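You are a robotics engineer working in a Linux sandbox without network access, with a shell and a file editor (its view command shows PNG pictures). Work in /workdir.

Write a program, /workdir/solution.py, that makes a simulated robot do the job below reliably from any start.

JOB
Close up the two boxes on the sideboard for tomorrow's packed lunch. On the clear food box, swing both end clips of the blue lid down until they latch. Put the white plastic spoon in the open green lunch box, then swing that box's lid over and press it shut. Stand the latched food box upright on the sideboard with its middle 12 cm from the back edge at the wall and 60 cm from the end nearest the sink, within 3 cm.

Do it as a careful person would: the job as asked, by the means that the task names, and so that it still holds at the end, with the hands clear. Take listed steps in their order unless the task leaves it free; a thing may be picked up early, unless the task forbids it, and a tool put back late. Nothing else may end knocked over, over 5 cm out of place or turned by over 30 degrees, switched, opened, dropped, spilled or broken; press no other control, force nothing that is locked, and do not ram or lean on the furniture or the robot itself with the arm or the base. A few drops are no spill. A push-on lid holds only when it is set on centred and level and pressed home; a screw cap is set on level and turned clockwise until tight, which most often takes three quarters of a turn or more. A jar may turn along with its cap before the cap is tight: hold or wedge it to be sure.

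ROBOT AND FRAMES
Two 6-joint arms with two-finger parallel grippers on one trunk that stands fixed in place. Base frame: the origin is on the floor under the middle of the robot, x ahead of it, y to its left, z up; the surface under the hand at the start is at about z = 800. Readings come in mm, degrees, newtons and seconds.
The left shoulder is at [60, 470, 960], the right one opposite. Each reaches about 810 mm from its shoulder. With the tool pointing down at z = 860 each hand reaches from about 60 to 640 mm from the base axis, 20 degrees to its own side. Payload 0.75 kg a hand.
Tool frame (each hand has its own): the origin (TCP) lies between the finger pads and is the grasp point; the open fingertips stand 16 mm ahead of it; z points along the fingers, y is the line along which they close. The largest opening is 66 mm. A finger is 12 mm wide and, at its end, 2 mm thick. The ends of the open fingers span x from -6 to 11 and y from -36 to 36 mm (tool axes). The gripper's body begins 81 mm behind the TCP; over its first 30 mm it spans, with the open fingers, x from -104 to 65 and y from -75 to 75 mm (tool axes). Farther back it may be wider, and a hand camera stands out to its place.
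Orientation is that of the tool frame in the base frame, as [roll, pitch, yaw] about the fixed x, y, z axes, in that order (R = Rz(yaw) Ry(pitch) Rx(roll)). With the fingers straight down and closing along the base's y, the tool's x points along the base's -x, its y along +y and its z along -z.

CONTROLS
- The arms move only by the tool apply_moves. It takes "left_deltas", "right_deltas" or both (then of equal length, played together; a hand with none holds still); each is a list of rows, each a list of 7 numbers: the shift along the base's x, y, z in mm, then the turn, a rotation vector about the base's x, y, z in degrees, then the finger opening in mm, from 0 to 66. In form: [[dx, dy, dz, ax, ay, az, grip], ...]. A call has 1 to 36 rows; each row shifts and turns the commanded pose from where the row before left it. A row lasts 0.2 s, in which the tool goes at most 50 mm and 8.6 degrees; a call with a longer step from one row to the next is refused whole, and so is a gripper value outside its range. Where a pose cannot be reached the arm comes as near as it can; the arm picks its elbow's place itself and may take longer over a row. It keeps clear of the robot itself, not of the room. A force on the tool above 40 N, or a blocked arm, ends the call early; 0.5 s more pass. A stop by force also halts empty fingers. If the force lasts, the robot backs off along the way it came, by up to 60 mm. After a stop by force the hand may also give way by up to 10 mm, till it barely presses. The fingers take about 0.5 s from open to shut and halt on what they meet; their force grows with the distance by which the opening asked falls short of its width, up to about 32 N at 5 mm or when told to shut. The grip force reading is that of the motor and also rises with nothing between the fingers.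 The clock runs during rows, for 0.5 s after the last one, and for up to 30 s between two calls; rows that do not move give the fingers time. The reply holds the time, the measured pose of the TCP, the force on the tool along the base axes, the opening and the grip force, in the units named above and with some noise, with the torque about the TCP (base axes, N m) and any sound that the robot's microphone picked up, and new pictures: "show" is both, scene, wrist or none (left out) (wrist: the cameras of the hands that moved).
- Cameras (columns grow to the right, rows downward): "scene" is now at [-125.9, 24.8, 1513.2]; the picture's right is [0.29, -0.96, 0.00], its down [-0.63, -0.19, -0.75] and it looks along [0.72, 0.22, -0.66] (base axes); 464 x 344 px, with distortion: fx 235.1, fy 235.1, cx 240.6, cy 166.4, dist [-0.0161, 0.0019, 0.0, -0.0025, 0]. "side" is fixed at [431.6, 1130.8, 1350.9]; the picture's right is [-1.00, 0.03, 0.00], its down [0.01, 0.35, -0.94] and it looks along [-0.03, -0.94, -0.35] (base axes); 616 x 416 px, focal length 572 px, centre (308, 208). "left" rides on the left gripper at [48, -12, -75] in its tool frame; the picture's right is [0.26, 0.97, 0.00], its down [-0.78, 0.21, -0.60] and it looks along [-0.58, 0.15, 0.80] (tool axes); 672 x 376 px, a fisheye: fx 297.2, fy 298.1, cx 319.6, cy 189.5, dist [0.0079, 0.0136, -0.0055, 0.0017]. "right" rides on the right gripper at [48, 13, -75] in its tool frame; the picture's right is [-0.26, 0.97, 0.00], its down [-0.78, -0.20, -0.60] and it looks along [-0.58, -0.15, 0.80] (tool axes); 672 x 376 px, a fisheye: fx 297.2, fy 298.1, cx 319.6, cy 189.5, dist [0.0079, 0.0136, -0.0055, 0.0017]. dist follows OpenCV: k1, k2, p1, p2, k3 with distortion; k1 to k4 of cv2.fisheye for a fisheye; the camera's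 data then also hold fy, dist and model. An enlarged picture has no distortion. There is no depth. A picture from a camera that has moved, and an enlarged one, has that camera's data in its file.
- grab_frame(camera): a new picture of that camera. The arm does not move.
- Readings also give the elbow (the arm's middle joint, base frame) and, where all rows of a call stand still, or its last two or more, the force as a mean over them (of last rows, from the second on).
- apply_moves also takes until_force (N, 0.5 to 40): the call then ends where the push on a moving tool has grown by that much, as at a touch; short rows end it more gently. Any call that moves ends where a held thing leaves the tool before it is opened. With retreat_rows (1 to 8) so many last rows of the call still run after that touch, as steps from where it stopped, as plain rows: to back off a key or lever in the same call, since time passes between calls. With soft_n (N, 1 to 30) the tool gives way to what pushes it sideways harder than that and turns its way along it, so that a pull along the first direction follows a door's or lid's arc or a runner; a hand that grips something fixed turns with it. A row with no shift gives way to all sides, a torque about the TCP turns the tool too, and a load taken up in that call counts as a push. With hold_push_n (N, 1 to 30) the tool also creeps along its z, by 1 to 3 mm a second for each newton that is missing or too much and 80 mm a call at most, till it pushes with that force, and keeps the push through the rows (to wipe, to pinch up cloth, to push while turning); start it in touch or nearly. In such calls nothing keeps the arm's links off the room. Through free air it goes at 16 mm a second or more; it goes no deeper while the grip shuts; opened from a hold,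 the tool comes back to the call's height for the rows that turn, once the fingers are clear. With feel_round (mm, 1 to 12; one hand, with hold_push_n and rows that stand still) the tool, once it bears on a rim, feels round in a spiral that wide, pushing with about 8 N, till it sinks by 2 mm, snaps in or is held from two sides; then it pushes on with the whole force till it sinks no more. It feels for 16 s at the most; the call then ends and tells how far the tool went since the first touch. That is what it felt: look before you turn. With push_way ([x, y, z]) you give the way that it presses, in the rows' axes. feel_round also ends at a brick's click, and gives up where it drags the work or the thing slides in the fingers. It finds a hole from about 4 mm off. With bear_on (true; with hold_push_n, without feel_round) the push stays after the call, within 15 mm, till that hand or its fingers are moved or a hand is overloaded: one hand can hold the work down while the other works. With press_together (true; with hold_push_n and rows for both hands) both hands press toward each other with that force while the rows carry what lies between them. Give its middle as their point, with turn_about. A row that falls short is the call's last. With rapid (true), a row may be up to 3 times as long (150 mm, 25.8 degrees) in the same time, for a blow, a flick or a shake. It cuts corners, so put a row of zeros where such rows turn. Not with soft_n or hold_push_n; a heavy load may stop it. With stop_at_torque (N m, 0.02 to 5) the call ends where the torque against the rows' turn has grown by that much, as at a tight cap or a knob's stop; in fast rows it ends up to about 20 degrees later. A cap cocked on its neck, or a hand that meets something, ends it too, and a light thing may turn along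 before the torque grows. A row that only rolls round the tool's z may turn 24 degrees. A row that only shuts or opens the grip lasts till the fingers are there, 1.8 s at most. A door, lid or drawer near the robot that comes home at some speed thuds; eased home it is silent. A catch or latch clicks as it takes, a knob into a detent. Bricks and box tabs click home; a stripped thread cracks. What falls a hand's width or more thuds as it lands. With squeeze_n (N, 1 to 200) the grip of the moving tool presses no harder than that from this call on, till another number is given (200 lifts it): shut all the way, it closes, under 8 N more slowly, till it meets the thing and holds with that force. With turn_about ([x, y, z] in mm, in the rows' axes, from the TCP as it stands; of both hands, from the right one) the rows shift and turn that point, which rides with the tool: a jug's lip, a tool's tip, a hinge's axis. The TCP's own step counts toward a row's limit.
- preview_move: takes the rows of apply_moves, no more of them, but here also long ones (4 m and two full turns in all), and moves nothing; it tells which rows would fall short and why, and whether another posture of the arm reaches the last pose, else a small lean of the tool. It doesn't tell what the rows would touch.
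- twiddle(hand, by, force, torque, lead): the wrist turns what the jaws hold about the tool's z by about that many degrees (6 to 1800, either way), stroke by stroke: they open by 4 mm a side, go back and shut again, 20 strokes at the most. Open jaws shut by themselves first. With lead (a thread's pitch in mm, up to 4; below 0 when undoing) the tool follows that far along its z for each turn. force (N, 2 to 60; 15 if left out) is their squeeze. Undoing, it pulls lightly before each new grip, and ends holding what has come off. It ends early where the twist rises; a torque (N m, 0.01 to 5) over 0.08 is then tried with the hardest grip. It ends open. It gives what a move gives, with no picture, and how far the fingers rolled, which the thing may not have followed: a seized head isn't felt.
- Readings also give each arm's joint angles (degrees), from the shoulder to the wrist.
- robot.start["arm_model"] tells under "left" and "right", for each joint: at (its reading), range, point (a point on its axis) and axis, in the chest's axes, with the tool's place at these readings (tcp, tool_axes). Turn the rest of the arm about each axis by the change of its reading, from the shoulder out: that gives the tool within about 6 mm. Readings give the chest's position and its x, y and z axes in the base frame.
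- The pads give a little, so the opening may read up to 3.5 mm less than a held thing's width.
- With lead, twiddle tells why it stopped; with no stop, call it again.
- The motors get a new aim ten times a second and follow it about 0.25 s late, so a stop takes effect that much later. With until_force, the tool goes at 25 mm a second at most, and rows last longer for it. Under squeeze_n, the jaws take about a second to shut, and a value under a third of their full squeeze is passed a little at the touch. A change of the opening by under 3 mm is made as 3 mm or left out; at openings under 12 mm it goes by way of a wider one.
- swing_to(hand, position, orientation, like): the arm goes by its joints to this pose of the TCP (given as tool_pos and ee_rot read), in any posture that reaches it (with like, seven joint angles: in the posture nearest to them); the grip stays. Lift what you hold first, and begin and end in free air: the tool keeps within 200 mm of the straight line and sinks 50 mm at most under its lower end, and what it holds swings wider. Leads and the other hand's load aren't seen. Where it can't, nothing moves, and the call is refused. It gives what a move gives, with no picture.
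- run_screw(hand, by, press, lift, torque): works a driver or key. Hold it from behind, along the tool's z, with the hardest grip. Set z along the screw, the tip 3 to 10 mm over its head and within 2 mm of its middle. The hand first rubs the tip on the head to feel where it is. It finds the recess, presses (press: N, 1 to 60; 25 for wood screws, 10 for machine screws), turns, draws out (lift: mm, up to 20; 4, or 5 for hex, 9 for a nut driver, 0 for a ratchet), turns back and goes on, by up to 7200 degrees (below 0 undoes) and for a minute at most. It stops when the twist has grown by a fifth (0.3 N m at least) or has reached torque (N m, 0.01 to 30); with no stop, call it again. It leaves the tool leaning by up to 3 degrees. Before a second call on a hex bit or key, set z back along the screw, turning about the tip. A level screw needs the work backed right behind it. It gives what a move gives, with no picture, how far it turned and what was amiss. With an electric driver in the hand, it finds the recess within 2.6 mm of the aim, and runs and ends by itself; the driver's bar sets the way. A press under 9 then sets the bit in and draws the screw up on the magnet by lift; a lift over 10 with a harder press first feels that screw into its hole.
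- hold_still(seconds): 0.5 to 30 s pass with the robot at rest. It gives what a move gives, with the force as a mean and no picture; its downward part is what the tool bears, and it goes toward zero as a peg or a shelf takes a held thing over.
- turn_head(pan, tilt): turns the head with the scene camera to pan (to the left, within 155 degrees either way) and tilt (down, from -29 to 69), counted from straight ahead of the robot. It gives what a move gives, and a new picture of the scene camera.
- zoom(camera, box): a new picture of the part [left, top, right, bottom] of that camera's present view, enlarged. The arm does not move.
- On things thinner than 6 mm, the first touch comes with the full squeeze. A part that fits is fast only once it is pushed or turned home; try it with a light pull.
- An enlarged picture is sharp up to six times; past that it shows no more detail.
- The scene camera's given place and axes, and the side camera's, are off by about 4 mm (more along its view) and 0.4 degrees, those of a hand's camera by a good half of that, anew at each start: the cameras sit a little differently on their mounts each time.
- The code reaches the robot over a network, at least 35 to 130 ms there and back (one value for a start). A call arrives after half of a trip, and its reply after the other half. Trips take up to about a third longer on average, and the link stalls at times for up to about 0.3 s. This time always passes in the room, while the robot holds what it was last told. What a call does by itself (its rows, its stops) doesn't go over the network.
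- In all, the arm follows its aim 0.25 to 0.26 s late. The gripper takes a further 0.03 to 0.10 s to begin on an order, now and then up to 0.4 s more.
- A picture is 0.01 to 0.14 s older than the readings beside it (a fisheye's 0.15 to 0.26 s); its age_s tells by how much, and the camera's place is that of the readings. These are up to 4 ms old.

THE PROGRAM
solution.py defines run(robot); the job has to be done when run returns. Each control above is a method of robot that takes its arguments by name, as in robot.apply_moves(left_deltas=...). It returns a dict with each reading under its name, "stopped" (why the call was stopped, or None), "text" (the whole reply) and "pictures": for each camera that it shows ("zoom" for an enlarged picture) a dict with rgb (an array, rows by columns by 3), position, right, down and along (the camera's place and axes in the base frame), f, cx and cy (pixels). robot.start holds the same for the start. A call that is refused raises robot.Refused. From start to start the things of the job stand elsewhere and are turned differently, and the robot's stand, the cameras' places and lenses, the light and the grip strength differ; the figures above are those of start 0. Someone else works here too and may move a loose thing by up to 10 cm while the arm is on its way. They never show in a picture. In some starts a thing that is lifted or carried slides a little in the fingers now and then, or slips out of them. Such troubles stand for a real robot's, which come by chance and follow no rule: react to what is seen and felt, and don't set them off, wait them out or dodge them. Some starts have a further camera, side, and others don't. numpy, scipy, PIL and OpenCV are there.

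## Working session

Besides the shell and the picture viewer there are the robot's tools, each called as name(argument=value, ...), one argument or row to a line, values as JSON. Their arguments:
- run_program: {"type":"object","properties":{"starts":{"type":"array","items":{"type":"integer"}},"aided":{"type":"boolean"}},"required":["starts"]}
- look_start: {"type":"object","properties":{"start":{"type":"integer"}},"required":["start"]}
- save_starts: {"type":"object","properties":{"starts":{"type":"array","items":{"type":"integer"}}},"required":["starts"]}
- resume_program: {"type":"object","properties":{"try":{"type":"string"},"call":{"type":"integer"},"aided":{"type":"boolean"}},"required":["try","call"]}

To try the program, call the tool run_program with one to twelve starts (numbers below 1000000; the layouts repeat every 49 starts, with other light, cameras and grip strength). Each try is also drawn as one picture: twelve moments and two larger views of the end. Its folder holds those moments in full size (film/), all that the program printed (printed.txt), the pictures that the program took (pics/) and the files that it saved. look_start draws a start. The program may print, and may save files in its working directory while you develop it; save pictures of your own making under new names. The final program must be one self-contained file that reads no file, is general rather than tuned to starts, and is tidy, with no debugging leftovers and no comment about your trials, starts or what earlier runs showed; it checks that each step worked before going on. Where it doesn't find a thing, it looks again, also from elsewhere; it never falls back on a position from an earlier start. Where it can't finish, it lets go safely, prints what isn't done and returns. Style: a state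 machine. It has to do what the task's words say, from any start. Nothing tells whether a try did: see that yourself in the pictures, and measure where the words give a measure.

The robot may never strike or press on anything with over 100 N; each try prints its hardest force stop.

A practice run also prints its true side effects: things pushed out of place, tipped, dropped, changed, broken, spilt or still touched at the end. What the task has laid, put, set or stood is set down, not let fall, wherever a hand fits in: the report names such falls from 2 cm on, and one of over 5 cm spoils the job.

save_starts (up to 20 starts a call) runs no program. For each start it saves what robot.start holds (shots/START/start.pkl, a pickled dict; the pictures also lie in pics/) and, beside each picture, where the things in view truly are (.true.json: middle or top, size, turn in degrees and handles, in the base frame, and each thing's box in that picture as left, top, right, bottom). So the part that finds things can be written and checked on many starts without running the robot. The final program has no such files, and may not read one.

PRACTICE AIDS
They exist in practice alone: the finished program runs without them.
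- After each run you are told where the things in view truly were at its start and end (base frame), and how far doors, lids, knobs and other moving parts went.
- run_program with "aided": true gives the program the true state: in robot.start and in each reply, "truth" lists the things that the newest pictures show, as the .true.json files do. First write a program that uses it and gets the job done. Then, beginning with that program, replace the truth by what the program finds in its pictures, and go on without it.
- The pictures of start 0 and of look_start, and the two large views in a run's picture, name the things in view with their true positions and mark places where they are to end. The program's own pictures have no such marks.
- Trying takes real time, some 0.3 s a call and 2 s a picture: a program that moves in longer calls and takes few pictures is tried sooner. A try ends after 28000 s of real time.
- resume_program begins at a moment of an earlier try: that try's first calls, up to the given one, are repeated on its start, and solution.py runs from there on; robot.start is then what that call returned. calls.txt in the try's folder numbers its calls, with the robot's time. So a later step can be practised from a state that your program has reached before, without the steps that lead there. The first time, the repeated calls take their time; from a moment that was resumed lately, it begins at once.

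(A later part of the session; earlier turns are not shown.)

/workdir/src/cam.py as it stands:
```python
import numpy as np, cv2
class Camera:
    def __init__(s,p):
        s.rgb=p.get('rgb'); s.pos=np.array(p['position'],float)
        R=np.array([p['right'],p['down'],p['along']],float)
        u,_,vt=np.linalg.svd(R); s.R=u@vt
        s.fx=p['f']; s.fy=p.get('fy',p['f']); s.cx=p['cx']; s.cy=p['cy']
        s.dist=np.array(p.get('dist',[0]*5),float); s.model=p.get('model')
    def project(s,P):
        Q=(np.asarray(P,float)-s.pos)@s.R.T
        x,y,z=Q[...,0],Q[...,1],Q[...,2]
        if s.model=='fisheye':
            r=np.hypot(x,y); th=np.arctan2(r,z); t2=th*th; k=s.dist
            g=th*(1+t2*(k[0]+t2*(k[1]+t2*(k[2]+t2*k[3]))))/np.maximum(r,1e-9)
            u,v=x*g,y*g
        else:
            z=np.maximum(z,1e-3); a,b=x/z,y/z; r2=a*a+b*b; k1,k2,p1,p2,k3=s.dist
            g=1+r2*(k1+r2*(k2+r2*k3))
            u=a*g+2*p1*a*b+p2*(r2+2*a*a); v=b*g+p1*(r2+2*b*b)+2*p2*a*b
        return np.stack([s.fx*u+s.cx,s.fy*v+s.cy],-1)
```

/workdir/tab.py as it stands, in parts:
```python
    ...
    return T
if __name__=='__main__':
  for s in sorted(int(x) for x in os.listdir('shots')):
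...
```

View /workdir/pics/m2.png

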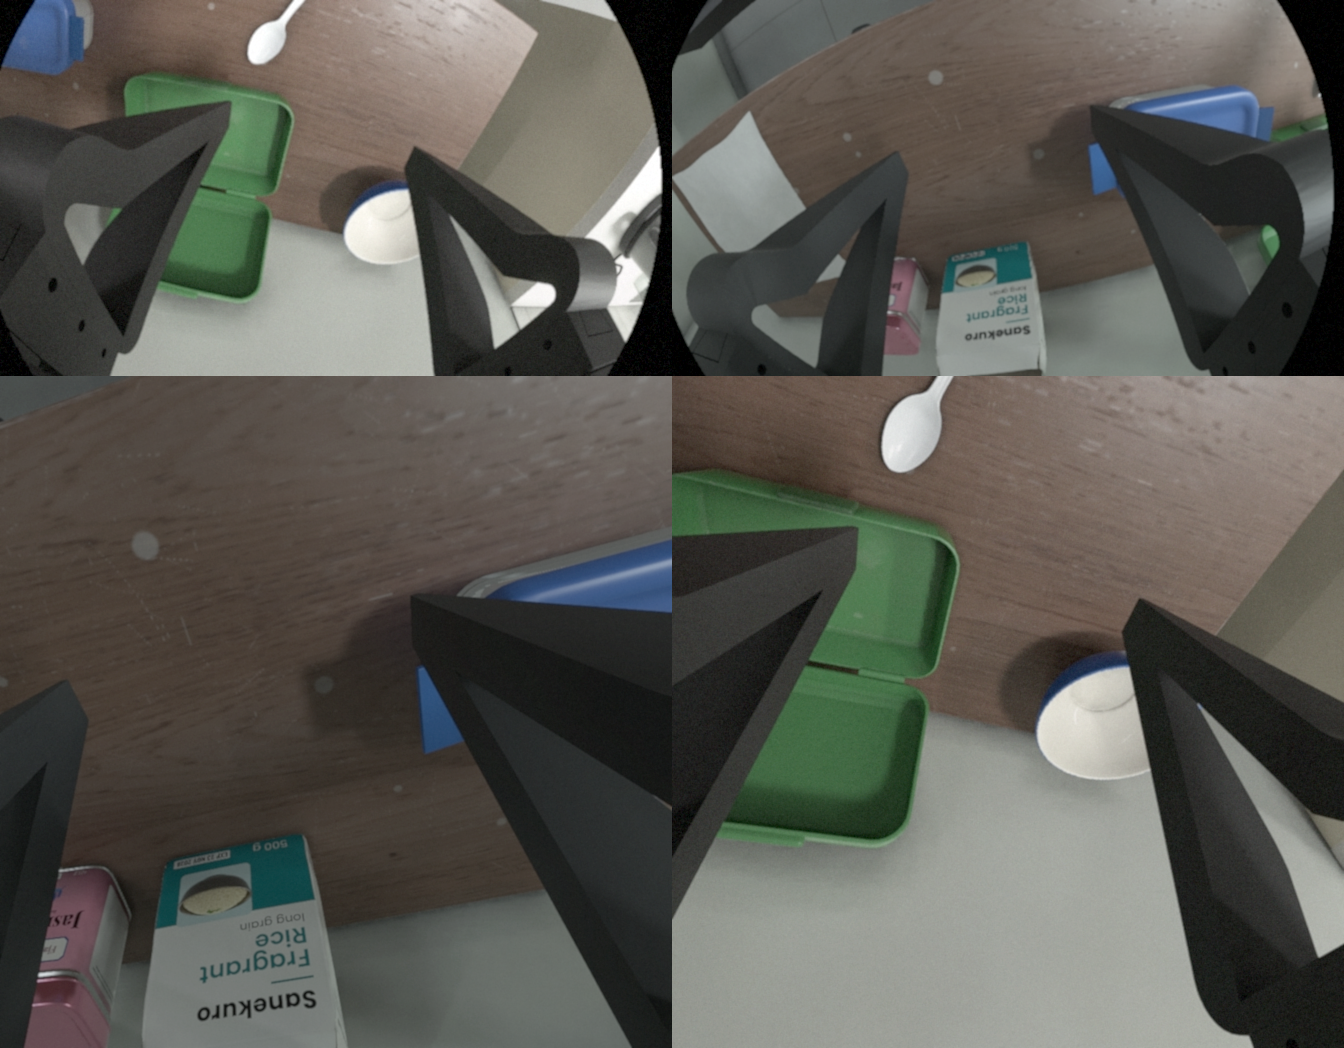

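View /workdir/runs/005_start0/film.png

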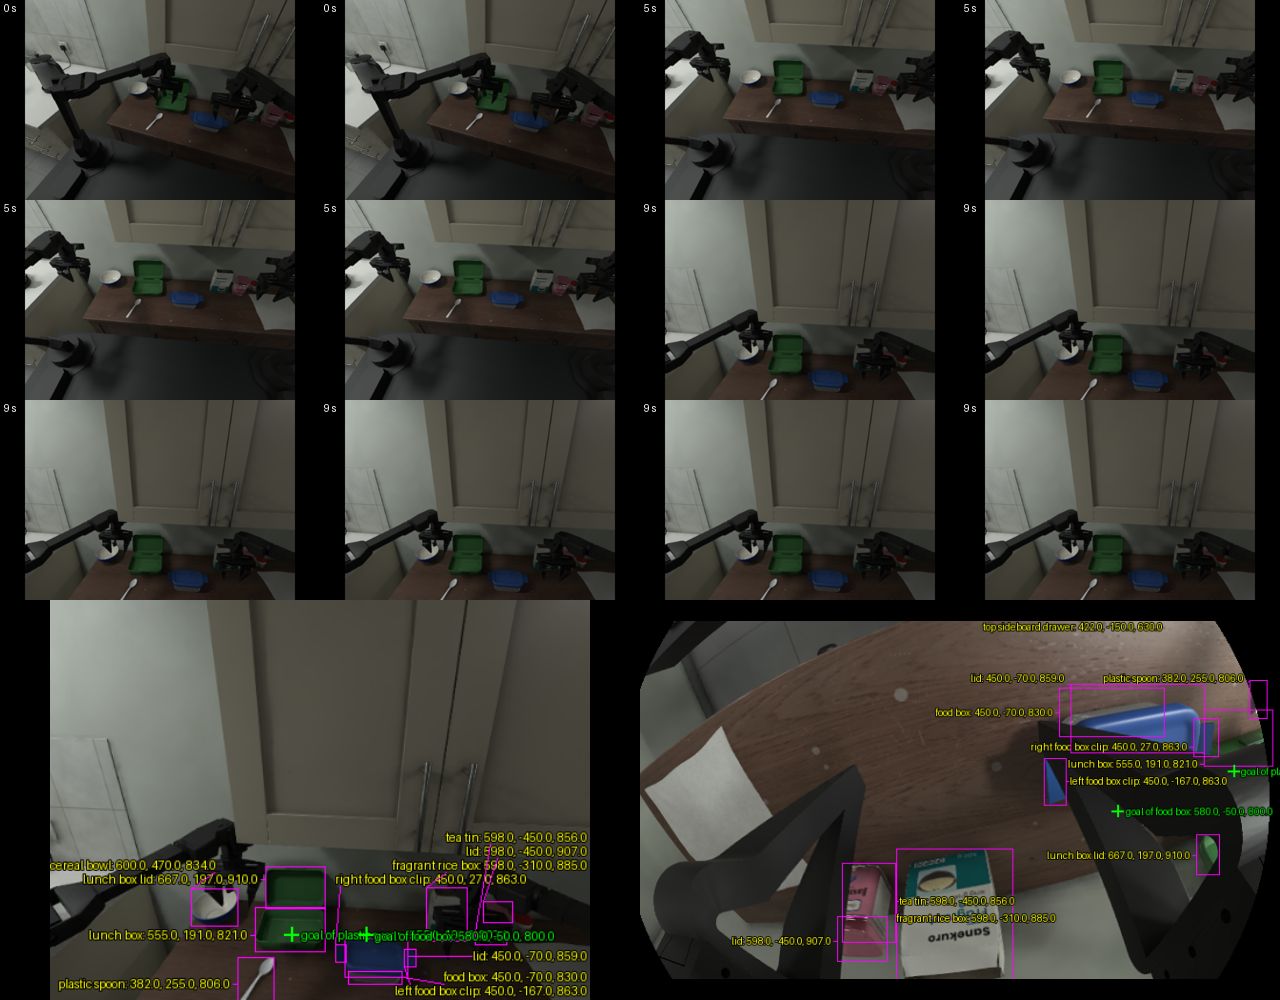

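```bash
cd /workdir; cat > src/kin.py <<'E'
from scipy.spatial.transform import Rotation as Rot
UPPER, FORE, HAND, UPPER_BEND = 305.85, 300.0, 199.7, 11.23
SH={'left':np.array([60.,470,960]),'right':np.array([60.,-470,960])}
def unit(v):
    v=np.asarray(v,float); return v/np.linalg.norm(v,axis=-1,keepdims=True)
def rotv(v): return Rot.from_rotvec(np.radians(v)).as_matrix()
def vec(R): return np.degrees(Rot.from_matrix(R).as_rotvec())
def tool_R(az,tilt,roll):
    """tool points down, leaning by tilt toward azimuth az; roll 0: tool x toward -az"""
    return rotv([0,0,az])@rotv([0,-tilt,0])@np.diag([-1.,1,-1])@rotv([0,0,roll])
def ik(hand,p,R):
    s=1 if hand=='left' else -1
    w=p-HAND*R[:,2]-SH[hand]
    az=np.arctan2(w[1],w[0]); r=np.hypot(w[0],w[1]); d=np.hypot(r,w[2])
    if d>UPPER+FORE: return None
    a=np.arctan2(r,w[2])-np.arccos((UPPER**2+d*d-FORE**2)/(2*UPPER*d))
    e=np.array([UPPER*np.sin(a),UPPER*np.cos(a)])
    b=np.arctan2(r-e[0],w[2]-e[1])
    rad=np.array([np.cos(az),np.sin(az),0]); side=np.array([-np.sin(az),np.cos(az),0]); up=np.array([0,0,1.])
    f=rad*np.sin(b)+up*np.cos(b); n=np.cross(side,f)
    z=R[:,2]
    q5=np.arccos(np.clip(z@f,-1,1)); q4=np.arctan2(z@side,z@n)
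    k=unit(np.cross(f,z)); x0=np.cross(k,z)
    q6=np.arctan2(R[:,0]@k,R[:,0]@x0)
    q1=np.degrees(a)-UPPER_BEND
    return np.array([-s*np.degrees(az),q1,0,np.degrees(b)-q1,-s*np.degrees(q4),np.degrees(q5),-s*np.degrees(q6)]),d
E
cat > src/dev.py <<'E'
import pickle
class Dev:
    def __init__(s,robot):
        s.robot=robot; s.r=robot.start; s.grip={'left':66,'right':66}; s.log=[]; s.n=0; s.T={}
        s.grip={h:min(66,round(s.r[h+'_finger_gap'])) for h in s.grip}
        s.take(s.r,'start')
    def take(s,r,tag=''):
        if 't' in r: s.r=r
        for t in r.get('truth',[]):
            if t['name']=='lid' and t['size'][0]<100: continue
            s.T[t['name']]=t
        s.log.append((tag,{k:v for k,v in r.items()}))
        return r
    def call(s,name,tag='',**kw):
        s.n+=1
        r=s.take(getattr(s.robot,name)(**kw),tag or name)
        for line in r['text'].split('\n'):
            if not line.startswith(('left_','right_','t:','chest','head','left joints','right joints')) and name!='zoom': print('   !',line)
        return r
    def pose(s,h):
        return np.array(s.r[h+'_tool_pos']),Rot.from_euler('xyz',s.r[h+'_ee_rot'],degrees=True).as_matrix()
    def rows(s,h,p,R,speed=30,grip=None):
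        p0,R0=s.pose(h); dp=np.asarray(p,float)-p0; dv=vec(R@R0.T)
        n=int(max(1,np.ceil(np.linalg.norm(dp)/speed),np.ceil(np.linalg.norm(dv)/7)))
        if grip is not None: s.grip[h]=grip
        return [[*(dp/n),*(dv/n),s.grip[h]]]*n
    def go(s,h,p,R=None,speed=30,grip=None,fix=1,**kw):
        if R is None: R=s.pose(h)[1]
        for i in range(fix+1):
            rows=s.rows(h,p,R,speed,grip)+[[0]*6+[s.grip[h]]]*2
            r=s.call('apply_moves',**{h+'_deltas':[list(map(float,x)) for x in rows]},**kw)
            if r['stopped']: break
        s.show(h,'go %s'%np.round(p))
        return r
    def rel(s,d,n=1,hold=1,tag='',**kw):
        a={h+'_deltas':[[*map(float,np.array(v)/n),0,0,0,s.grip[h]]]*n+[[0]*6+[s.grip[h]]]*hold for h,v in d.items()}
        r=s.call('apply_moves',**a,**kw)
        for h in d: s.show(h,tag or 'rel %s'%(d[h],))
        return r
    def state(s):
        T=s.T; o=''
        for n,k in(('food box','F'),('lid','lid'),('lunch box','L'),('plastic spoon','S')):
            if n in s.watch: o+=' %s%s y%s t%s'%(k,[int(x) for x in T[n]['centre']],int(T[n]['yaw']),T[n]['tilt'])
        for n,k in(('left food box clip','c-'),('right food box clip','c+'),('lunch box lid','LL')):
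            if n in s.watch: o+=' %s %s'%(k,T[n]['now'])
        return o
    watch=('food box','lid','left food box clip','right food box clip')
    def show(s,h,tag):
        r=s.r
        print('#%d'%s.n,h[0],tag,'->',r[h+'_tool_pos'],r[h+'_ee_rot'],'F',r[h+'_force'],'g',r[h+'_finger_gap'],'|',s.state())
    def save(s):
        pickle.dump(s.log,open('log.pkl','wb'))
E
cat > t1.py <<'E'
exec(open('src/cam.py').read()); exec(open('src/kin.py').read())
import pickle
for s in (0,2):
    d=pickle.load(open(f'shots/{s}/start.pkl','rb'))
    for h in SH:
        R=Rot.from_euler('xyz',d[h+'_ee_rot'],degrees=True).as_matrix()
        print(ik(h,np.array(d[h+'_tool_pos']),R)[0].round(1),d[h+'_joint angles'])
E
python3 t1.py
cat > exp1.py <<'E'
def run(robot):
    D=Dev(robot)
    try:
        F=np.array(D.T['food box']['centre'])
        R=tool_R(0,0,0)
        D.go('left',[280,400,1000],R,fix=0)
        D.go('right',[300,F[1]-200,980],R,fix=0)
        D.go('right',[F[0],F[1]-104,930],R,show='wrist')
        D.go('right',[F[0],F[1]-104,895],R,grip=0,show='wrist')
        D.call('zoom',camera='side',box=[230,160,350,260])
        for i in range(10):
            D.rel({'right':[0,0,-4]})
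        D.call('zoom',camera='scene',box=[300,180,380,240])
        for i in range(10):
            D.rel({'right':[0,3,0]})
        D.call('zoom',camera='scene',box=[300,180,380,240])
        D.rel({'right':[0,-25,0]},3)
        D.rel({'right':[0,0,70]},3,show='wrist')
        D.go('right',[F[0],F[1],895],R)
        for i in range(12):
            D.rel({'right':[0,0,-3]})
        for i in range(10):
            D.rel({'right':[0,3,0]})
        D.rel({'right':[0,0,70]},3,show='wrist')
    finally:
        D.save()
E
cat src/cam.py src/kin.py src/dev.py exp1.py > solution.py
```

```text
[50.2  7.7  0.  75.2 -0.1 97.9 50.1] [50.1, 7.7, 0.0, 75.2, 0.0, 98.0, 50.1]
[ 6.020e+01  1.530e+01  0.000e+00  6.460e+01 -1.000e-01  1.008e+02
  6.030e+01] [60.3, 15.4, 0.0, 64.6, -0.1, 100.8, 60.3]
[ 61.6  24.8   0.   49.3   0.  105.9  61.4] [61.6, 24.8, 0.0, 49.1, 0.1, 106.0, 61.3]
[-49.6   0.8   0.   84.6  -0.2  95.3 -49.5] [-49.7, 0.8, 0.0, 84.6, -0.2, 95.3, -49.6]
```

run_program(
  starts=[0],
  aided=true,
)

```text
start 0: the program ran to its end; ended at 61 s after 56 calls; force stops 0; side effects: none; picture: runs/006_start0/film.png
truly, at the start (base frame, mm): left food box clip middle [450.0, -167.0, 863.0], turned to 100.0 degrees (shut 0.0, open 100.0); right food box clip middle [450.0, 27.0, 863.0], turned to 100.0 degrees (shut 0.0, open 100.0); plastic spoon middle [382.0, 255.0, 806.0], turned -20.0 degrees; lunch box middle [555.0, 191.0, 821.0], turned -87.0 degrees; lunch box lid middle [667.0, 197.0, 910.0], turned to 105.0 degrees (shut 0.0, open 105.0); food box middle [450.0, -70.0, 830.0], turned 90.0 degrees; lid middle [450.0, -70.0, 859.0], turned 90.0 degrees; fragrant rice box middle [598.0, -310.0, 885.0], turned -90.0 degrees
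truly, at the end (base frame, mm): left food box clip middle [455.0, -111.0, 852.0], turned to 22.4 degrees (shut 0.0, open 100.0); right food box clip middle [455.0, 76.0, 863.0], turned to 100.0 degrees (shut 0.0, open 100.0); plastic spoon middle [382.0, 255.0, 806.0], turned -20.0 degrees; lunch box middle [555.0, 191.0, 821.0], turned -87.0 degrees; lunch box lid middle [667.0, 197.0, 910.0], turned to 105.0 degrees (shut 0.0, open 105.0); food box middle [455.0, -22.0, 830.0], turned 90.0 degrees; sideboard top top [488.0, -150.0, 800.0], turned -90.0 degrees; lid middle [455.0, -22.0, 859.0], turned 90.0 degrees; fragrant rice box middle [598.0, -310.0, 885.0], turned -90.0 degrees; top sideboard drawer middle [422.0, -150.0, 630.0], slid to 0.0 (shut 0.0, open 308.0); cereal bowl middle [600.0, 470.0, 834.0], turned 90.0 degrees; lid middle [598.0, -450.0, 907.0], turned -95.0 degrees; tea tin middle [598.0, -450.0, 856.0], turned -95.0 degrees
truly, parts that move: left food box clip turns from 0 (shut) to 100 (open) degrees: 100 at the start, 22.4 to 100 on the way, 22.4 at the end; right food box clip turns from 0 (shut) to 100 (open) degrees: 100 at the start, 100 to 100 on the way, 100 at the end; lunch box lid turns from 0 (shut) to 105 (open) degrees: 105 at the start, 105 to 105 on the way, 105 at the end; top sideboard drawer slides from 0 (shut) to 308 (open) mm: 0 at the start, 0 to 0 on the way, 0 at the end; dial turns from 0 (shut) to 355 (open) degrees: 0 at the start, 0 to 0 on the way, 0 at the end; middle sideboard drawer slides from 0 (shut) to 308 (open) mm: 0 at the start, 0 to 0 on the way, 0 at the end
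0 lid[451, -49, 859] y89 t0 c- 22.4 c+ 100.0
#42 r rel [0, 0, -3] -> [451.6, -68.5, 877.1] [179.7, 0.5, -179.9] F [14.4, 13.5, 13.7] g 0.0 |  F[451, -49, 830] y89 t0 lid[451, -49, 859] y89 t0 c- 22.4 c+ 100.0
#43 r rel [0, 0, -3] -> [452.6, -67.3, 877.0] [179.3, 0.7, -179.9] F [14.7, 13.9, 15.8] g 0.0 |  F[452, -48, 830] y89 t0 lid[452, -48, 859] y89 t0 c- 22.4 c+ 100.0
#44 r rel [0, 0, -3] -> [452.7, -67.2, 877.0] [179.2, 0.8, -179.9] F [13.9, 12.8, 18.4] g 0.0 |  F[452, -48, 830] y89 t0 lid[452, -48, 859] y89 t0 c- 22.4 c+ 100.0
#45 r rel [0, 0, -3] -> [452.8, -67.1, 877.0] [179.1, 0.9, -179.9] F [11.7, 11.3, 19.5] g 0.0 |  F[452, -48, 830] y89 t0 lid[452, -48, 859] y89 t0 c- 22.4 c+ 100.0
#46 r rel [0, 3, 0] -> [452.8, -67.1, 877.0] [179.0, 0.9, -179.9] F [-13.9, -16.5, 12.0] g 0.0 |  F[452, -48, 830] y89 t0 lid[452, -48, 859] y89 t0 c- 22.4 c+ 100.0
#47 r rel [0, 3, 0] -> [453.5, -64.1, 877.0] [179.0, 1.1, 180.0] F [-17.6, -21.6, 10.1] g 0.0 |  F[453, -45, 830] y89 t0 lid[453, -45, 859] y89 t0 c- 22.4 c+ 100.0
#48 r rel [0, 3, 0] -> [453.9, -61.1, 877.1] [178.9, 1.2, 179.9] F [-15.9, -20.4, 10.1] g 0.0 |  F[454, -42, 830] y89 t0 lid[454, -42, 859] y89 t0 c- 22.4 c+ 100.0
#49 r rel [0, 3, 0] -> [454.7, -59.2, 877.1] [178.9, 1.2, 179.9] F [-17.3, -20.5, 8.0] g 0.0 |  F[454, -40, 830] y89 t0 lid[454, -40, 859] y89 t0 c- 22.4 c+ 100.0
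#50 r rel [0, 3, 0] -> [455.1, -55.2, 876.9] [178.8, 1.3, 179.9] F [-18.0, -21.2, 10.4] g 0.0 |  F[455, -36, 830] y89 t0 lid[455, -36, 859] y89 t0 c- 22.4 c+ 100.0
#51 r rel [0, 3, 0] -> [455.4, -52.5, 877.1] [178.9, 1.3, 179.9] F [-17.4, -22.2, 9.3] g 0.0 |  F[455, -33, 830] y89 t0 lid[455, -33, 859] y89 t0 c- 22.4 c+ 100.0
#52 r rel [0, 3, 0] -> [456.1, -49.7, 877.1] [178.9, 1.3, 179.9] F [-17.0, -22.6, 9.5] g 0.0 |  F[455, -31, 830] y90 t0 lid[455, -31, 859] y90 t0 c- 22.4 c+ 100.0
#53 r rel [0, 3, 0] -> [456.1, -47.3, 877.1] [179.0, 1.2, 179.8] F [-18.0, -23.3, 9.5] g 0.0 |  F[456, -28, 830] y90 t0 lid[456, -28, 859] y90 t0 c- 22.4 c+ 100.0
#54 r rel [0, 3, 0] -> [456.3, -45.0, 876.9] [179.0, 1.2, 179.8] F [-18.5, -23.4, 8.8] g 0.0 |  F[456, -26, 830] y90 t0 lid[456, -26, 859] y90 t0 c- 22.4 c+ 100.0
#55 r rel [0, 3, 0] -> [456.6, -42.0, 876.8] [179.1, 1.2, 179.8] F [-18.4, -25.3, 7.8] g 0.0 |  F[456, -23, 830] y90 t0 lid[456, -23, 859] y90 t0 c- 22.4 c+ 100.0
#56 r rel [0, 0, 70] -> [451.0, -39.2, 929.3] [-179.9, 0.1, -179.8] F [-5.1, -6.6, 0.9] g 0.0 |  F[455, -22, 830] y90 t0 lid[455, -22, 859] y90 t0 c- 22.4 c+ 100.0
```

```bash
cd /workdir; cut -c1-200 runs/006_start0/printed.txt | sed 's/lid\[[^c]*//' | head -44; cat > mont.py <<'E'
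import sys,cv2,numpy as np
def mont(ims,out,cols=3,w=620,gamma=0.7):
    o=[]
    for im in ims:
        if isinstance(im,str):
            name=im.split('/')[-1]; im=cv2.imread(im); cv2.putText(im,name,(3,14),0,0.45,(0,255,255),1)
        k=w/im.shape[1]; o.append(cv2.resize(im,None,fx=k,fy=k,interpolation=cv2.INTER_CUBIC if k>1 else cv2.INTER_AREA))
    rows=[]
    for i in range(0,len(o),cols):
        r=o[i:i+cols]; h=max(x.shape[0] for x in r); c=np.zeros((h,w*cols,3),np.uint8)
        for j,x in enumerate(r): c[:x.shape[0],j*w:j*w+min(w,x.shape[1])]=x[:,:w]
        rows.append(c)
    cv2.imwrite(out,(255*(np.vstack(rows)/255.)**gamma).astype(np.uint8))
if __name__=='__main__':
    mont(sys.argv[3:],'/workdir/pics/m.png',int(sys.argv[1]),int(sys.argv[2]))
E
python3 mont.py 3 560 $(ls runs/006_start0/pics/*.png | grep -v 000_)
```

```text
#1 l go [ 280  400 1000] -> [278.4, 398.7, 1005.0] [-179.7, -0.6, 179.8] F [11.7, -5.7, 5.5] g 66.0 |  F[450, -70, 830] y90 t0 c- 100.0 c+ 100.0
#2 r go [ 300. -270.  980.] -> [299.7, -269.4, 981.0] [-179.9, -0.5, -179.9] F [10.2, 8.9, 3.3] g 66.0 |  F[450, -70, 830] y90 t0 c- 100.0 c+ 100.0
#4 r go [ 450. -174.  930.] -> [450.8, -174.6, 929.6] [-179.8, -0.1, 179.6] F [-16.7, -13.5, -3.8] g 66.0 |  F[450, -70, 830] y90 t0 c- 100.0 c+ 100.0
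#6 r go [ 450. -174.  895.] -> [449.1, -174.7, 890.6] [180.0, 0.0, -180.0] F [-1.0, -0.8, -0.2] g 0.0 |  F[450, -70, 830] y90 t0 c- 100.0 c+ 100.0
#8 r rel [0, 0, -4] -> [449.6, -174.3, 890.6] [179.9, 0.2, 179.9] F [3.0, 2.2, 5.1] g 0.0 |  F[450, -70, 830] y90 t0 c- 100.0 c+ 100.0
#9 r rel [0, 0, -4] -> [449.7, -174.3, 887.2] [179.8, 0.3, 180.0] F [4.6, 2.1, 6.5] g 0.0 |  F[450, -70, 830] y90 t0 c- 100.0 c+ 100.0
#10 r rel [0, 0, -4] -> [449.3, -174.4, 883.2] [179.8, 0.3, 180.0] F [4.6, 1.6, 4.8] g 0.0 |  F[450, -70, 830] y90 t0 c- 100.0 c+ 100.0
#11 r rel [0, 0, -4] -> [449.4, -174.1, 878.6] [179.8, 0.3, 180.0] F [5.0, 3.1, 6.8] g 0.0 |  F[450, -70, 830] y90 t0 c- 90.0 c+ 100.0
#12 r rel [0, 0, -4] -> [449.3, -174.1, 875.8] [179.7, 0.3, 180.0] F [3.6, 2.8, 6.0] g 0.0 |  F[450, -70, 830] y90 t0 c- 81.7 c+ 100.0
#13 r rel [0, 0, -4] -> [449.0, -174.0, 871.6] [179.8, 0.3, 180.0] F [3.1, 2.7, 6.4] g 0.0 |  F[450, -70, 830] y90 t0 c- 69.3 c+ 100.0
#14 r rel [0, 0, -4] -> [448.9, -174.3, 866.5] [179.7, 0.3, 180.0] F [4.3, 2.8, 5.5] g 0.0 |  F[450, -70, 830] y90 t0 c- 56.1 c+ 100.0
#15 r rel [0, 0, -4] -> [448.6, -174.4, 861.6] [179.9, 0.1, -180.0] F [-0.2, 0.5, 5.3] g 0.0 |  F[450, -70, 830] y90 t0 c- 52.2 c+ 100.0
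#16 r rel [0, 0, -4] -> [449.1, -174.1, 858.5] [179.8, 0.2, -180.0] F [3.4, 2.3, 6.4] g 0.0 |  F[450, -70, 830] y90 t0 c- 48.1 c+ 100.0
#17 r rel [0, 0, -4] -> [448.9, -174.4, 854.4] [179.7, 0.3, 179.9] F [4.1, 3.0, 4.6] g 0.0 |  F[450, -70, 830] y90 t0 c- 43.8 c+ 100.0
#19 r rel [0, 3, 0] -> [447.4, -173.5, 851.1] [180.0, -0.1, -180.0] F [-13.3, -10.8, 0.8] g 0.0 |  F[450, -70, 830] y90 t0 c- 38.7 c+ 100.0
#20 r rel [0, 3, 0] -> [446.5, -171.2, 850.3] [-179.9, -0.2, -180.0] F [-15.6, -12.6, -0.6] g 0.0 |  F[450, -69, 830] y90 t0 c- 33.5 c+ 100.0
#21 r rel [0, 3, 0] -> [446.4, -167.2, 850.3] [-179.9, -0.2, -180.0] F [-15.5, -12.4, 0.6] g 0.0 |  F[450, -68, 830] y90 t0 c- 27.9 c+ 100.0
#22 r rel [0, 3, 0] -> [446.8, -164.6, 850.4] [-179.9, -0.2, -180.0] F [-15.4, -12.8, -0.1] g 0.0 |  F[450, -67, 830] y90 t0 c- 23.5 c+ 100.0
#23 r rel [0, 3, 0] -> [447.3, -161.9, 850.9] [-179.9, -0.2, -180.0] F [-16.3, -13.4, -0.1] g 0.0 |  F[450, -65, 830] y90 t0 c- 22.6 c+ 100.0
#24 r rel [0, 3, 0] -> [447.4, -158.7, 850.5] [-179.9, -0.1, -180.0] F [-14.9, -13.9, 0.7] g 0.0 |  F[451, -62, 830] y89 t0 c- 22.6 c+ 100.0
#25 r rel [0, 3, 0] -> [447.2, -156.2, 850.3] [-179.9, -0.2, -180.0] F [-15.0, -13.7, 0.1] g 0.0 |  F[451, -59, 830] y89 t0 c- 22.6 c+ 100.0
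#26 r rel [0, 3, 0] -> [447.0, -152.7, 850.2] [-179.9, -0.2, 179.9] F [-15.5, -14.4, 0.8] g 0.0 |  F[451, -56, 830] y89 t0 c- 22.4 c+ 100.0
#27 r rel [0, 3, 0] -> [446.7, -149.2, 849.5] [-179.9, -0.2, 179.9] F [-15.4, -13.6, 0.7] g 0.0 |  F[451, -52, 830] y89 t0 c- 22.4 c+ 100.0
#28 r rel [0, 3, 0] -> [447.1, -146.9, 849.9] [-179.9, -0.2, -180.0] F [-16.0, -14.2, 1.1] g 0.0 |  F[451, -49, 830] y89 t0 c- 22.4 c+ 100.0
#30 r rel [0, -25, 0] -> [443.9, -170.1, 835.8] [-178.7, -1.7, -179.9] F [16.4, 13.8, -4.0] g 0.0 |  F[451, -49, 830] y89 t0 c- 22.4 c+ 100.0
#31 r rel [0, 0, 70] -> [443.9, -169.7, 900.5] [-178.4, -2.1, -179.8] F [-2.0, -0.9, -9.4] g 0.0 |  F[451, -49, 830] y89 t0 c- 22.4 c+ 100.0
#33 r go [450. -70. 895.] -> [450.5, -71.1, 896.8] [179.9, 0.2, 180.0] F [-10.6, -10.4, -0.7] g 0.0 |  F[451, -49, 830] y89 t0 c- 22.4 c+ 100.0
#34 r rel [0, 0, -3] -> [450.5, -71.5, 893.5] [-179.8, 0.0, -180.0] F [-12.7, -13.5, 0.1] g 0.0 |  F[451, -49, 830] y89 t0 c- 22.4 c+ 100.0
#35 r rel [0, 0, -3] -> [450.8, -70.2, 892.9] [179.9, 0.2, -179.9] F [-3.2, -4.8, 3.5] g 0.0 |  F[451, -49, 830] y89 t0 c- 22.4 c+ 100.0
#36 r rel [0, 0, -3] -> [451.5, -69.3, 890.1] [179.8, 0.3, -179.9] F [-1.6, -2.3, 4.0] g 0.0 |  F[451, -49, 830] y89 t0 c- 22.4 c+ 100.0
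#37 r rel [0, 0, -3] -> [451.9, -69.0, 888.4] [179.7, 0.4, -179.9] F [4.8, 5.1, 6.5] g 0.0 |  F[451, -49, 830] y89 t0 c- 22.4 c+ 100.0
#38 r rel [0, 0, -3] -> [451.8, -69.0, 886.3] [179.7, 0.5, -179.9] F [4.6, 5.5, 6.4] g 0.0 |  F[451, -49, 830] y89 t0 c- 22.4 c+ 100.0
#39 r rel [0, 0, -3] -> [452.2, -68.9, 883.6] [179.7, 0.5, -179.9] F [4.3, 4.6, 6.1] g 0.0 |  F[451, -49, 830] y89 t0 c- 22.4 c+ 100.0
#40 r rel [0, 0, -3] -> [451.9, -68.4, 879.8] [179.7, 0.4, -179.9] F [5.2, 5.3, 5.9] g 0.0 |  F[451, -49, 830] y89 t0 c- 22.4 c+ 100.0
#41 r rel [0, 0, -3] -> [451.4, -68.6, 877.2] [179.7, 0.4, -179.9] F [7.0, 7.3, 7.5] g 0.0 |  F[451, -49, 830] y89 t0 c- 22.4 c+ 100.0
#42 r rel [0, 0, -3] -> [451.6, -68.5, 877.1] [179.7, 0.5, -179.9] F [14.4, 13.5, 13.7] g 0.0 |  F[451, -49, 830] y89 t0 c- 22.4 c+ 100.0
#43 r rel [0, 0, -3] -> [452.6, -67.3, 877.0] [179.3, 0.7, -179.9] F [14.7, 13.9, 15.8] g 0.0 |  F[452, -48, 830] y89 t0 c- 22.4 c+ 100.0
#44 r rel [0, 0, -3] -> [452.7, -67.2, 877.0] [179.2, 0.8, -179.9] F [13.9, 12.8, 18.4] g 0.0 |  F[452, -48, 830] y89 t0 c- 22.4 c+ 100.0
#45 r rel [0, 0, -3] -> [452.8, -67.1, 877.0] [179.1, 0.9, -179.9] F [11.7, 11.3, 19.5] g 0.0 |  F[452, -48, 830] y89 t0 c- 22.4 c+ 100.0
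#46 r rel [0, 3, 0] -> [452.8, -67.1, 877.0] [179.0, 0.9, -179.9] F [-13.9, -16.5, 12.0] g 0.0 |  F[452, -48, 830] y89 t0 c- 22.4 c+ 100.0
#47 r rel [0, 3, 0] -> [453.5, -64.1, 877.0] [179.0, 1.1, 180.0] F [-17.6, -21.6, 10.1] g 0.0 |  F[453, -45, 830] y89 t0 c- 22.4 c+ 100.0
#48 r rel [0, 3, 0] -> [453.9, -61.1, 877.1] [178.9, 1.2, 179.9] F [-15.9, -20.4, 10.1] g 0.0 |  F[454, -42, 830] y89 t0 c- 22.4 c+ 100.0
#49 r rel [0, 3, 0] -> [454.7, -59.2, 877.1] [178.9, 1.2, 179.9] F [-17.3, -20.5, 8.0] g 0.0 |  F[454, -40, 830] y89 t0 c- 22.4 c+ 100.0
#50 r rel [0, 3, 0] -> [455.1, -55.2, 876.9] [178.8, 1.3, 179.9] F [-18.0, -21.2, 10.4] g 0.0 |  F[455, -36, 830] y89 t0 c- 22.4 c+ 100.0
```

View /workdir/pics/m.png

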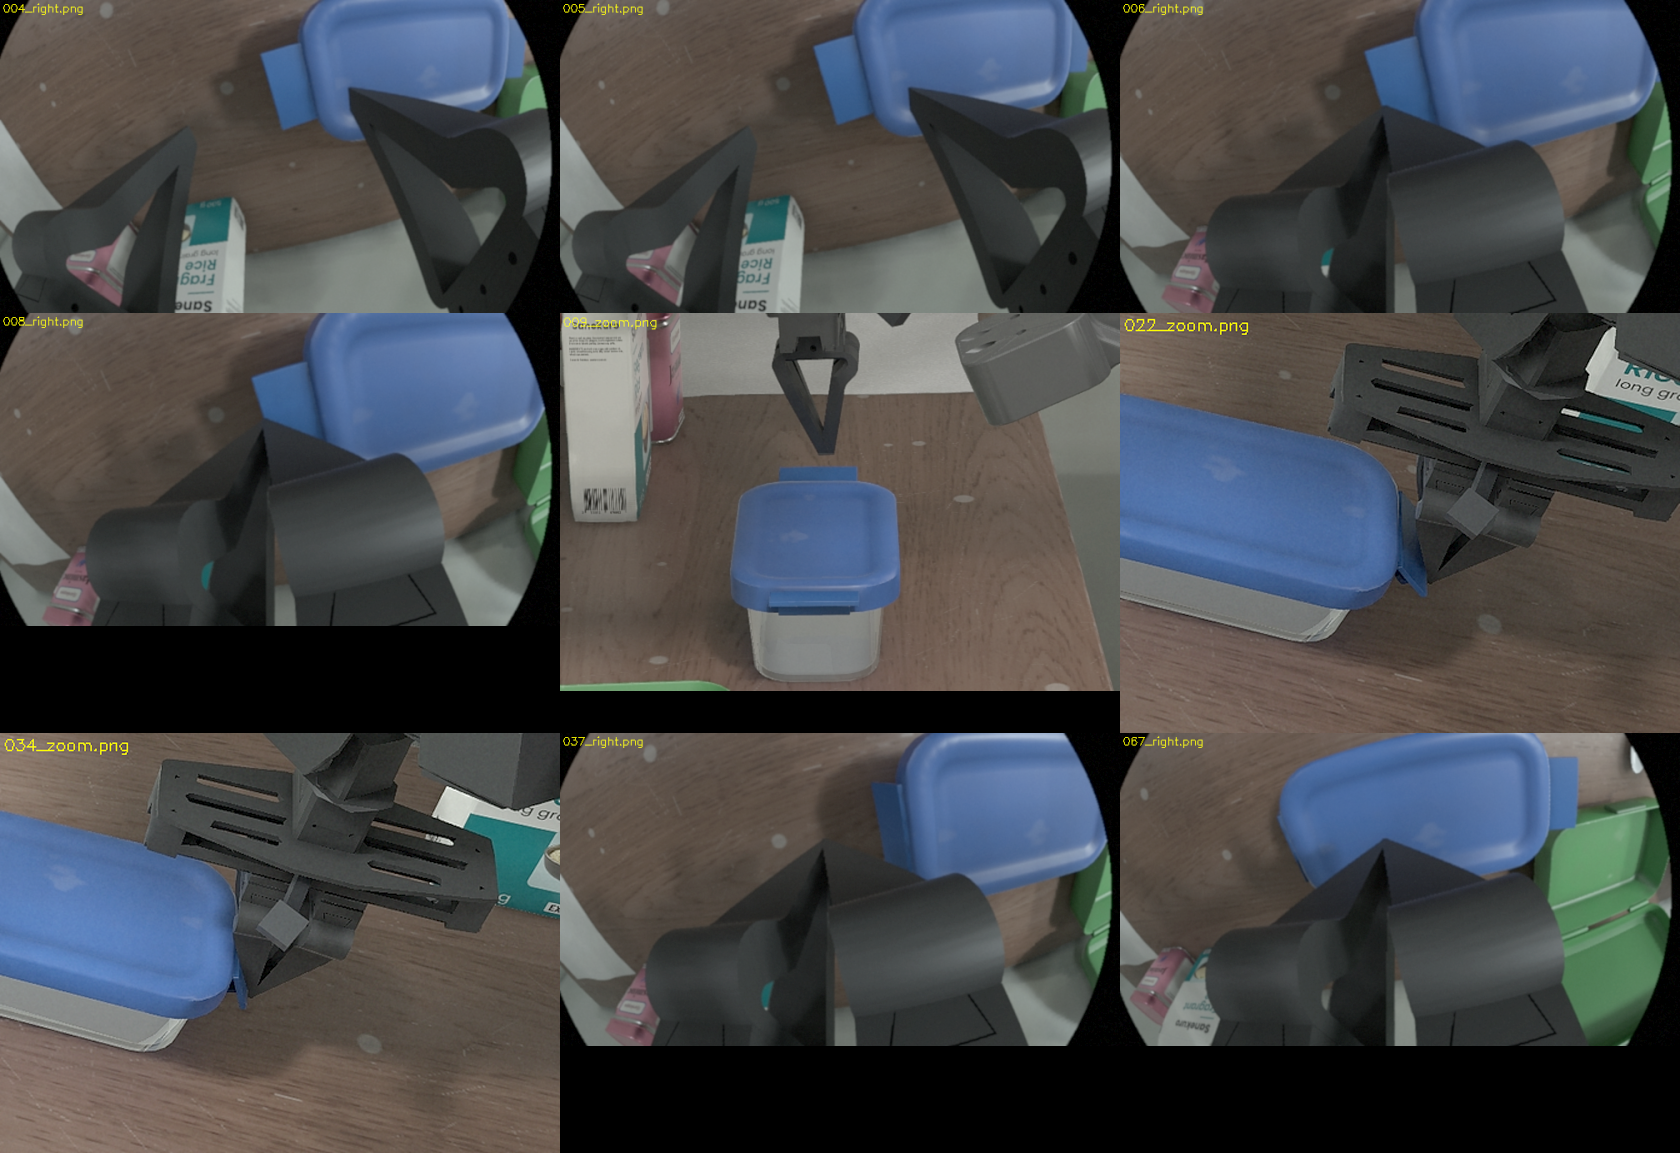

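```bash
cd /workdir; cat > t2.py <<'E'
exec(open('src/cam.py').read()); exec(open('src/kin.py').read())
import pickle
np.set_printoptions(suppress=True,linewidth=200,precision=1)
L=pickle.load(open('runs/006_start0/log.pkl','rb'))
for i in (17,19,20,27,28,30,31,32,33,34,35,41,42,43,44,45,46,47,55,56):
    r=L[i][1]
    print(i,r['t'],r['right_tool_pos'],r['right_joint angles'],r['right_force'],r['right_ft_torque'])
print(L[30][1]['text']); print(L[30][1].keys())
E
python3 t2.py
```

```text
17 21.5 [448.9, -174.4, 854.4] [37.2, 33.2, 0.0, 81.2, 0.1, 65.2, 37.2] [4.1, 3.0, 4.6] [-0.3, 0.23, 0.04]
19 22.6 [447.4, -173.5, 851.1] [37.4, 33.6, 0.0, 81.2, 0.1, 65.3, 37.3] [-13.3, -10.8, 0.8] [0.16, -0.33, 0.04]
20 23.6 [446.5, -171.2, 850.3] [37.7, 34.0, 0.0, 80.8, 0.1, 65.6, 37.6] [-15.6, -12.6, -0.6] [0.18, -0.32, 0.08]
27 30.6 [446.7, -149.2, 849.5] [39.7, 36.5, 0.0, 76.2, 0.1, 67.4, 39.7] [-15.4, -13.6, 0.7] [0.19, -0.24, 0.03]
28 31.6 [447.1, -146.9, 849.9] [39.8, 37.0, 0.0, 75.4, 0.1, 67.9, 39.8] [-16.0, -14.2, 1.1] [0.21, -0.3, 0.04]
30 33.1 [443.9, -170.1, 835.8] [38.0, 36.2, 0.0, 79.8, 0.1, 66.2, 37.8] [16.4, 13.8, -4.0] [-0.29, 0.22, 0.01]
31 34.5 [443.9, -169.7, 900.5] [38.0, 31.8, 0.0, 74.4, 0.1, 76.5, 37.7] [-2.0, -0.9, -9.4] [0.22, -0.32, 0.02]
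32 36.3 [454.2, -71.2, 911.2] [45.5, 45.1, 0.0, 48.6, -0.4, 84.4, 45.7] [-20.8, -20.9, -4.9] [0.31, -0.18, 0.0]
33 37.5 [450.5, -71.1, 896.8] [45.6, 46.5, 0.0, 48.5, -0.1, 84.7, 45.6] [-10.6, -10.4, -0.7] [0.06, -0.21, 0.02]
34 38.5 [450.5, -71.5, 893.5] [45.6, 46.9, 0.0, 48.6, -0.1, 84.7, 45.6] [-12.7, -13.5, 0.1] [-0.29, 0.1, -0.02]
35 39.5 [450.8, -70.2, 892.9] [45.7, 46.9, 0.0, 48.5, -0.1, 84.4, 45.6] [-3.2, -4.8, 3.5] [-0.32, 0.16, -0.04]
41 45.5 [451.4, -68.6, 877.2] [45.7, 47.7, 0.0, 50.2, -0.1, 81.7, 45.6] [7.0, 7.3, 7.5] [-0.26, 0.24, -0.04]
42 46.5 [451.6, -68.5, 877.1] [45.7, 47.7, 0.0, 50.2, -0.1, 81.6, 45.6] [14.4, 13.5, 13.7] [-0.31, 0.39, -0.03]
43 47.5 [452.6, -67.3, 877.0] [45.7, 47.6, 0.0, 50.4, 0.0, 81.0, 45.6] [14.7, 13.9, 15.8] [-0.29, 0.33, -0.02]
44 48.5 [452.7, -67.2, 877.0] [45.7, 47.5, 0.0, 50.6, 0.0, 80.8, 45.6] [13.9, 12.8, 18.4] [-0.31, 0.41, -0.05]
45 49.5 [452.8, -67.1, 877.0] [45.7, 47.4, 0.0, 50.8, 0.0, 80.5, 45.6] [11.7, 11.3, 19.5] [-0.39, 0.41, 0.02]
46 50.5 [452.8, -67.1, 877.0] [45.7, 47.4, 0.0, 50.8, 0.0, 80.5, 45.6] [-13.9, -16.5, 12.0] [0.12, 0.07, 0.02]
47 51.5 [453.5, -64.1, 877.0] [45.9, 48.0, 0.0, 49.6, 0.0, 80.9, 45.9] [-17.6, -21.6, 10.1] [0.28, -0.12, 0.01]
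55 59.5 [456.6, -42.0, 876.8] [47.3, 54.4, 0.0, 37.4, -0.2, 86.7, 47.5] [-18.4, -25.3, 7.8] [0.24, -0.09, -0.02]
56 60.9 [451.0, -39.2, 929.3] [47.8, 61.4, 0.0, 13.6, -0.1, 105.0, 47.5] [-5.1, -6.6, 0.9] [0.2, -0.33, 0.0]
t: 33.1
left_tool_pos: [278.4, 398.9, 1004.9]
left_ee_rot: [-179.7, -0.6, 179.8]
left_force: [12.0, -5.1, 5.0]
left_ft_torque: [0.15, 0.27, 0.02]
left_finger_gap: 66.0
left_gripper_force: 0.0
left_joint angles: [17.6, -23.2, 0.0, 123.7, 0.5, 80.0, 17.3]
left_elbow: [-1.0, 489.0, 1258.9]
right_tool_pos: [443.9, -170.1, 835.8]
right_ee_rot: [-178.7, -1.7, -179.9]
right_force: [16.4, 13.8, -4.0]
right_ft_torque: [-0.29, 0.22, 0.01]
right_finger_gap: 0.0
right_gripper_force: 23.3
right_joint angles: [38.0, 36.2, 0.0, 79.8, 0.1, 66.2, 37.8]
right_elbow: [236.8, -330.9, 1166.9]
right joints allow a turn about the tool's z of: [130.0, -210.0]
chest position: [-0.1, -0.2, 960.0]
chest axes: [[1.0, 0.0, 0.0], [0.0, 1.0, 0.0], [0.0, 0.0, 1.0]]
head pan, tilt: [17.1, 41.6]
dict_keys(['stopped', 'text', 't', 'left_tool_pos', 'left_ee_rot', 'left_force', 'left_ft_torque', 'left_finger_gap', 'left_gripper_force', 'left_joint angles', 'left_elbow', 'right_tool_pos', 'right_ee_rot', 'right_force', 'right_ft_torque', 'right_finger_gap', 'right_gripper_force', 'right_joint angles', 'right_elbow', "right joints allow a turn about the tool's z of", 'chest position', 'chest axes', 'head pan, tilt', 'truth', 'pictures'])
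```

```bash
cd /workdir; cat > exp1.py <<'E'
def run(robot):
    D=Dev(robot)
    D.watch=('food box','left food box clip','right food box clip')
    try:
        F=np.array(D.T['food box']['centre']); F[2]=0
        RL=tool_R(-70,45,0); RR=tool_R(70,45,0)
        D.go('left',[300,250,1000],tool_R(-30,10,0),fix=0)
        D.go('right',[300,-300,1000],tool_R(30,10,0),fix=0)
        tipL=lambda y,z:F+[0,y,z]-16*RL[:,2]
        tipR=lambda y,z:F+[0,-y,z]-16*RR[:,2]
        D.go('left',tipL(104,910),RL,grip=0,fix=0)
        D.go('right',tipR(104,910),RR,grip=0,fix=0)
        D.go('left',tipL(104,880),RL,show='wrist',fix=0)
        D.go('right',tipR(104,880),RR,show='wrist',fix=0)
        D.go('left',tipL(104,848),RL,speed=8)
        D.go('right',tipR(104,848),RR,speed=8)
        D.call('zoom',camera='scene',box=[265,165,375,245])
        for i in range(16):
            D.rel({'right':[0,3,0],'left':[0,-3,0]})
            if max(D.T[n]['now'] for n in D.watch[1:])<3: break
        D.call('zoom',camera='scene',box=[265,165,375,245])
        D.rel({'right':[0,-50,0],'left':[0,50,0]},5)
        D.rel({'right':[0,0,50],'left':[0,0,50]},3,show='wrist')
        D.call('zoom',camera='scene',box=[265,165,375,245])
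        D.call('zoom',camera='side',box=[230,180,350,270])
    finally:
        D.save()
E
cat src/cam.py src/kin.py src/dev.py exp1.py > solution.py
```

```text
(no output)
```

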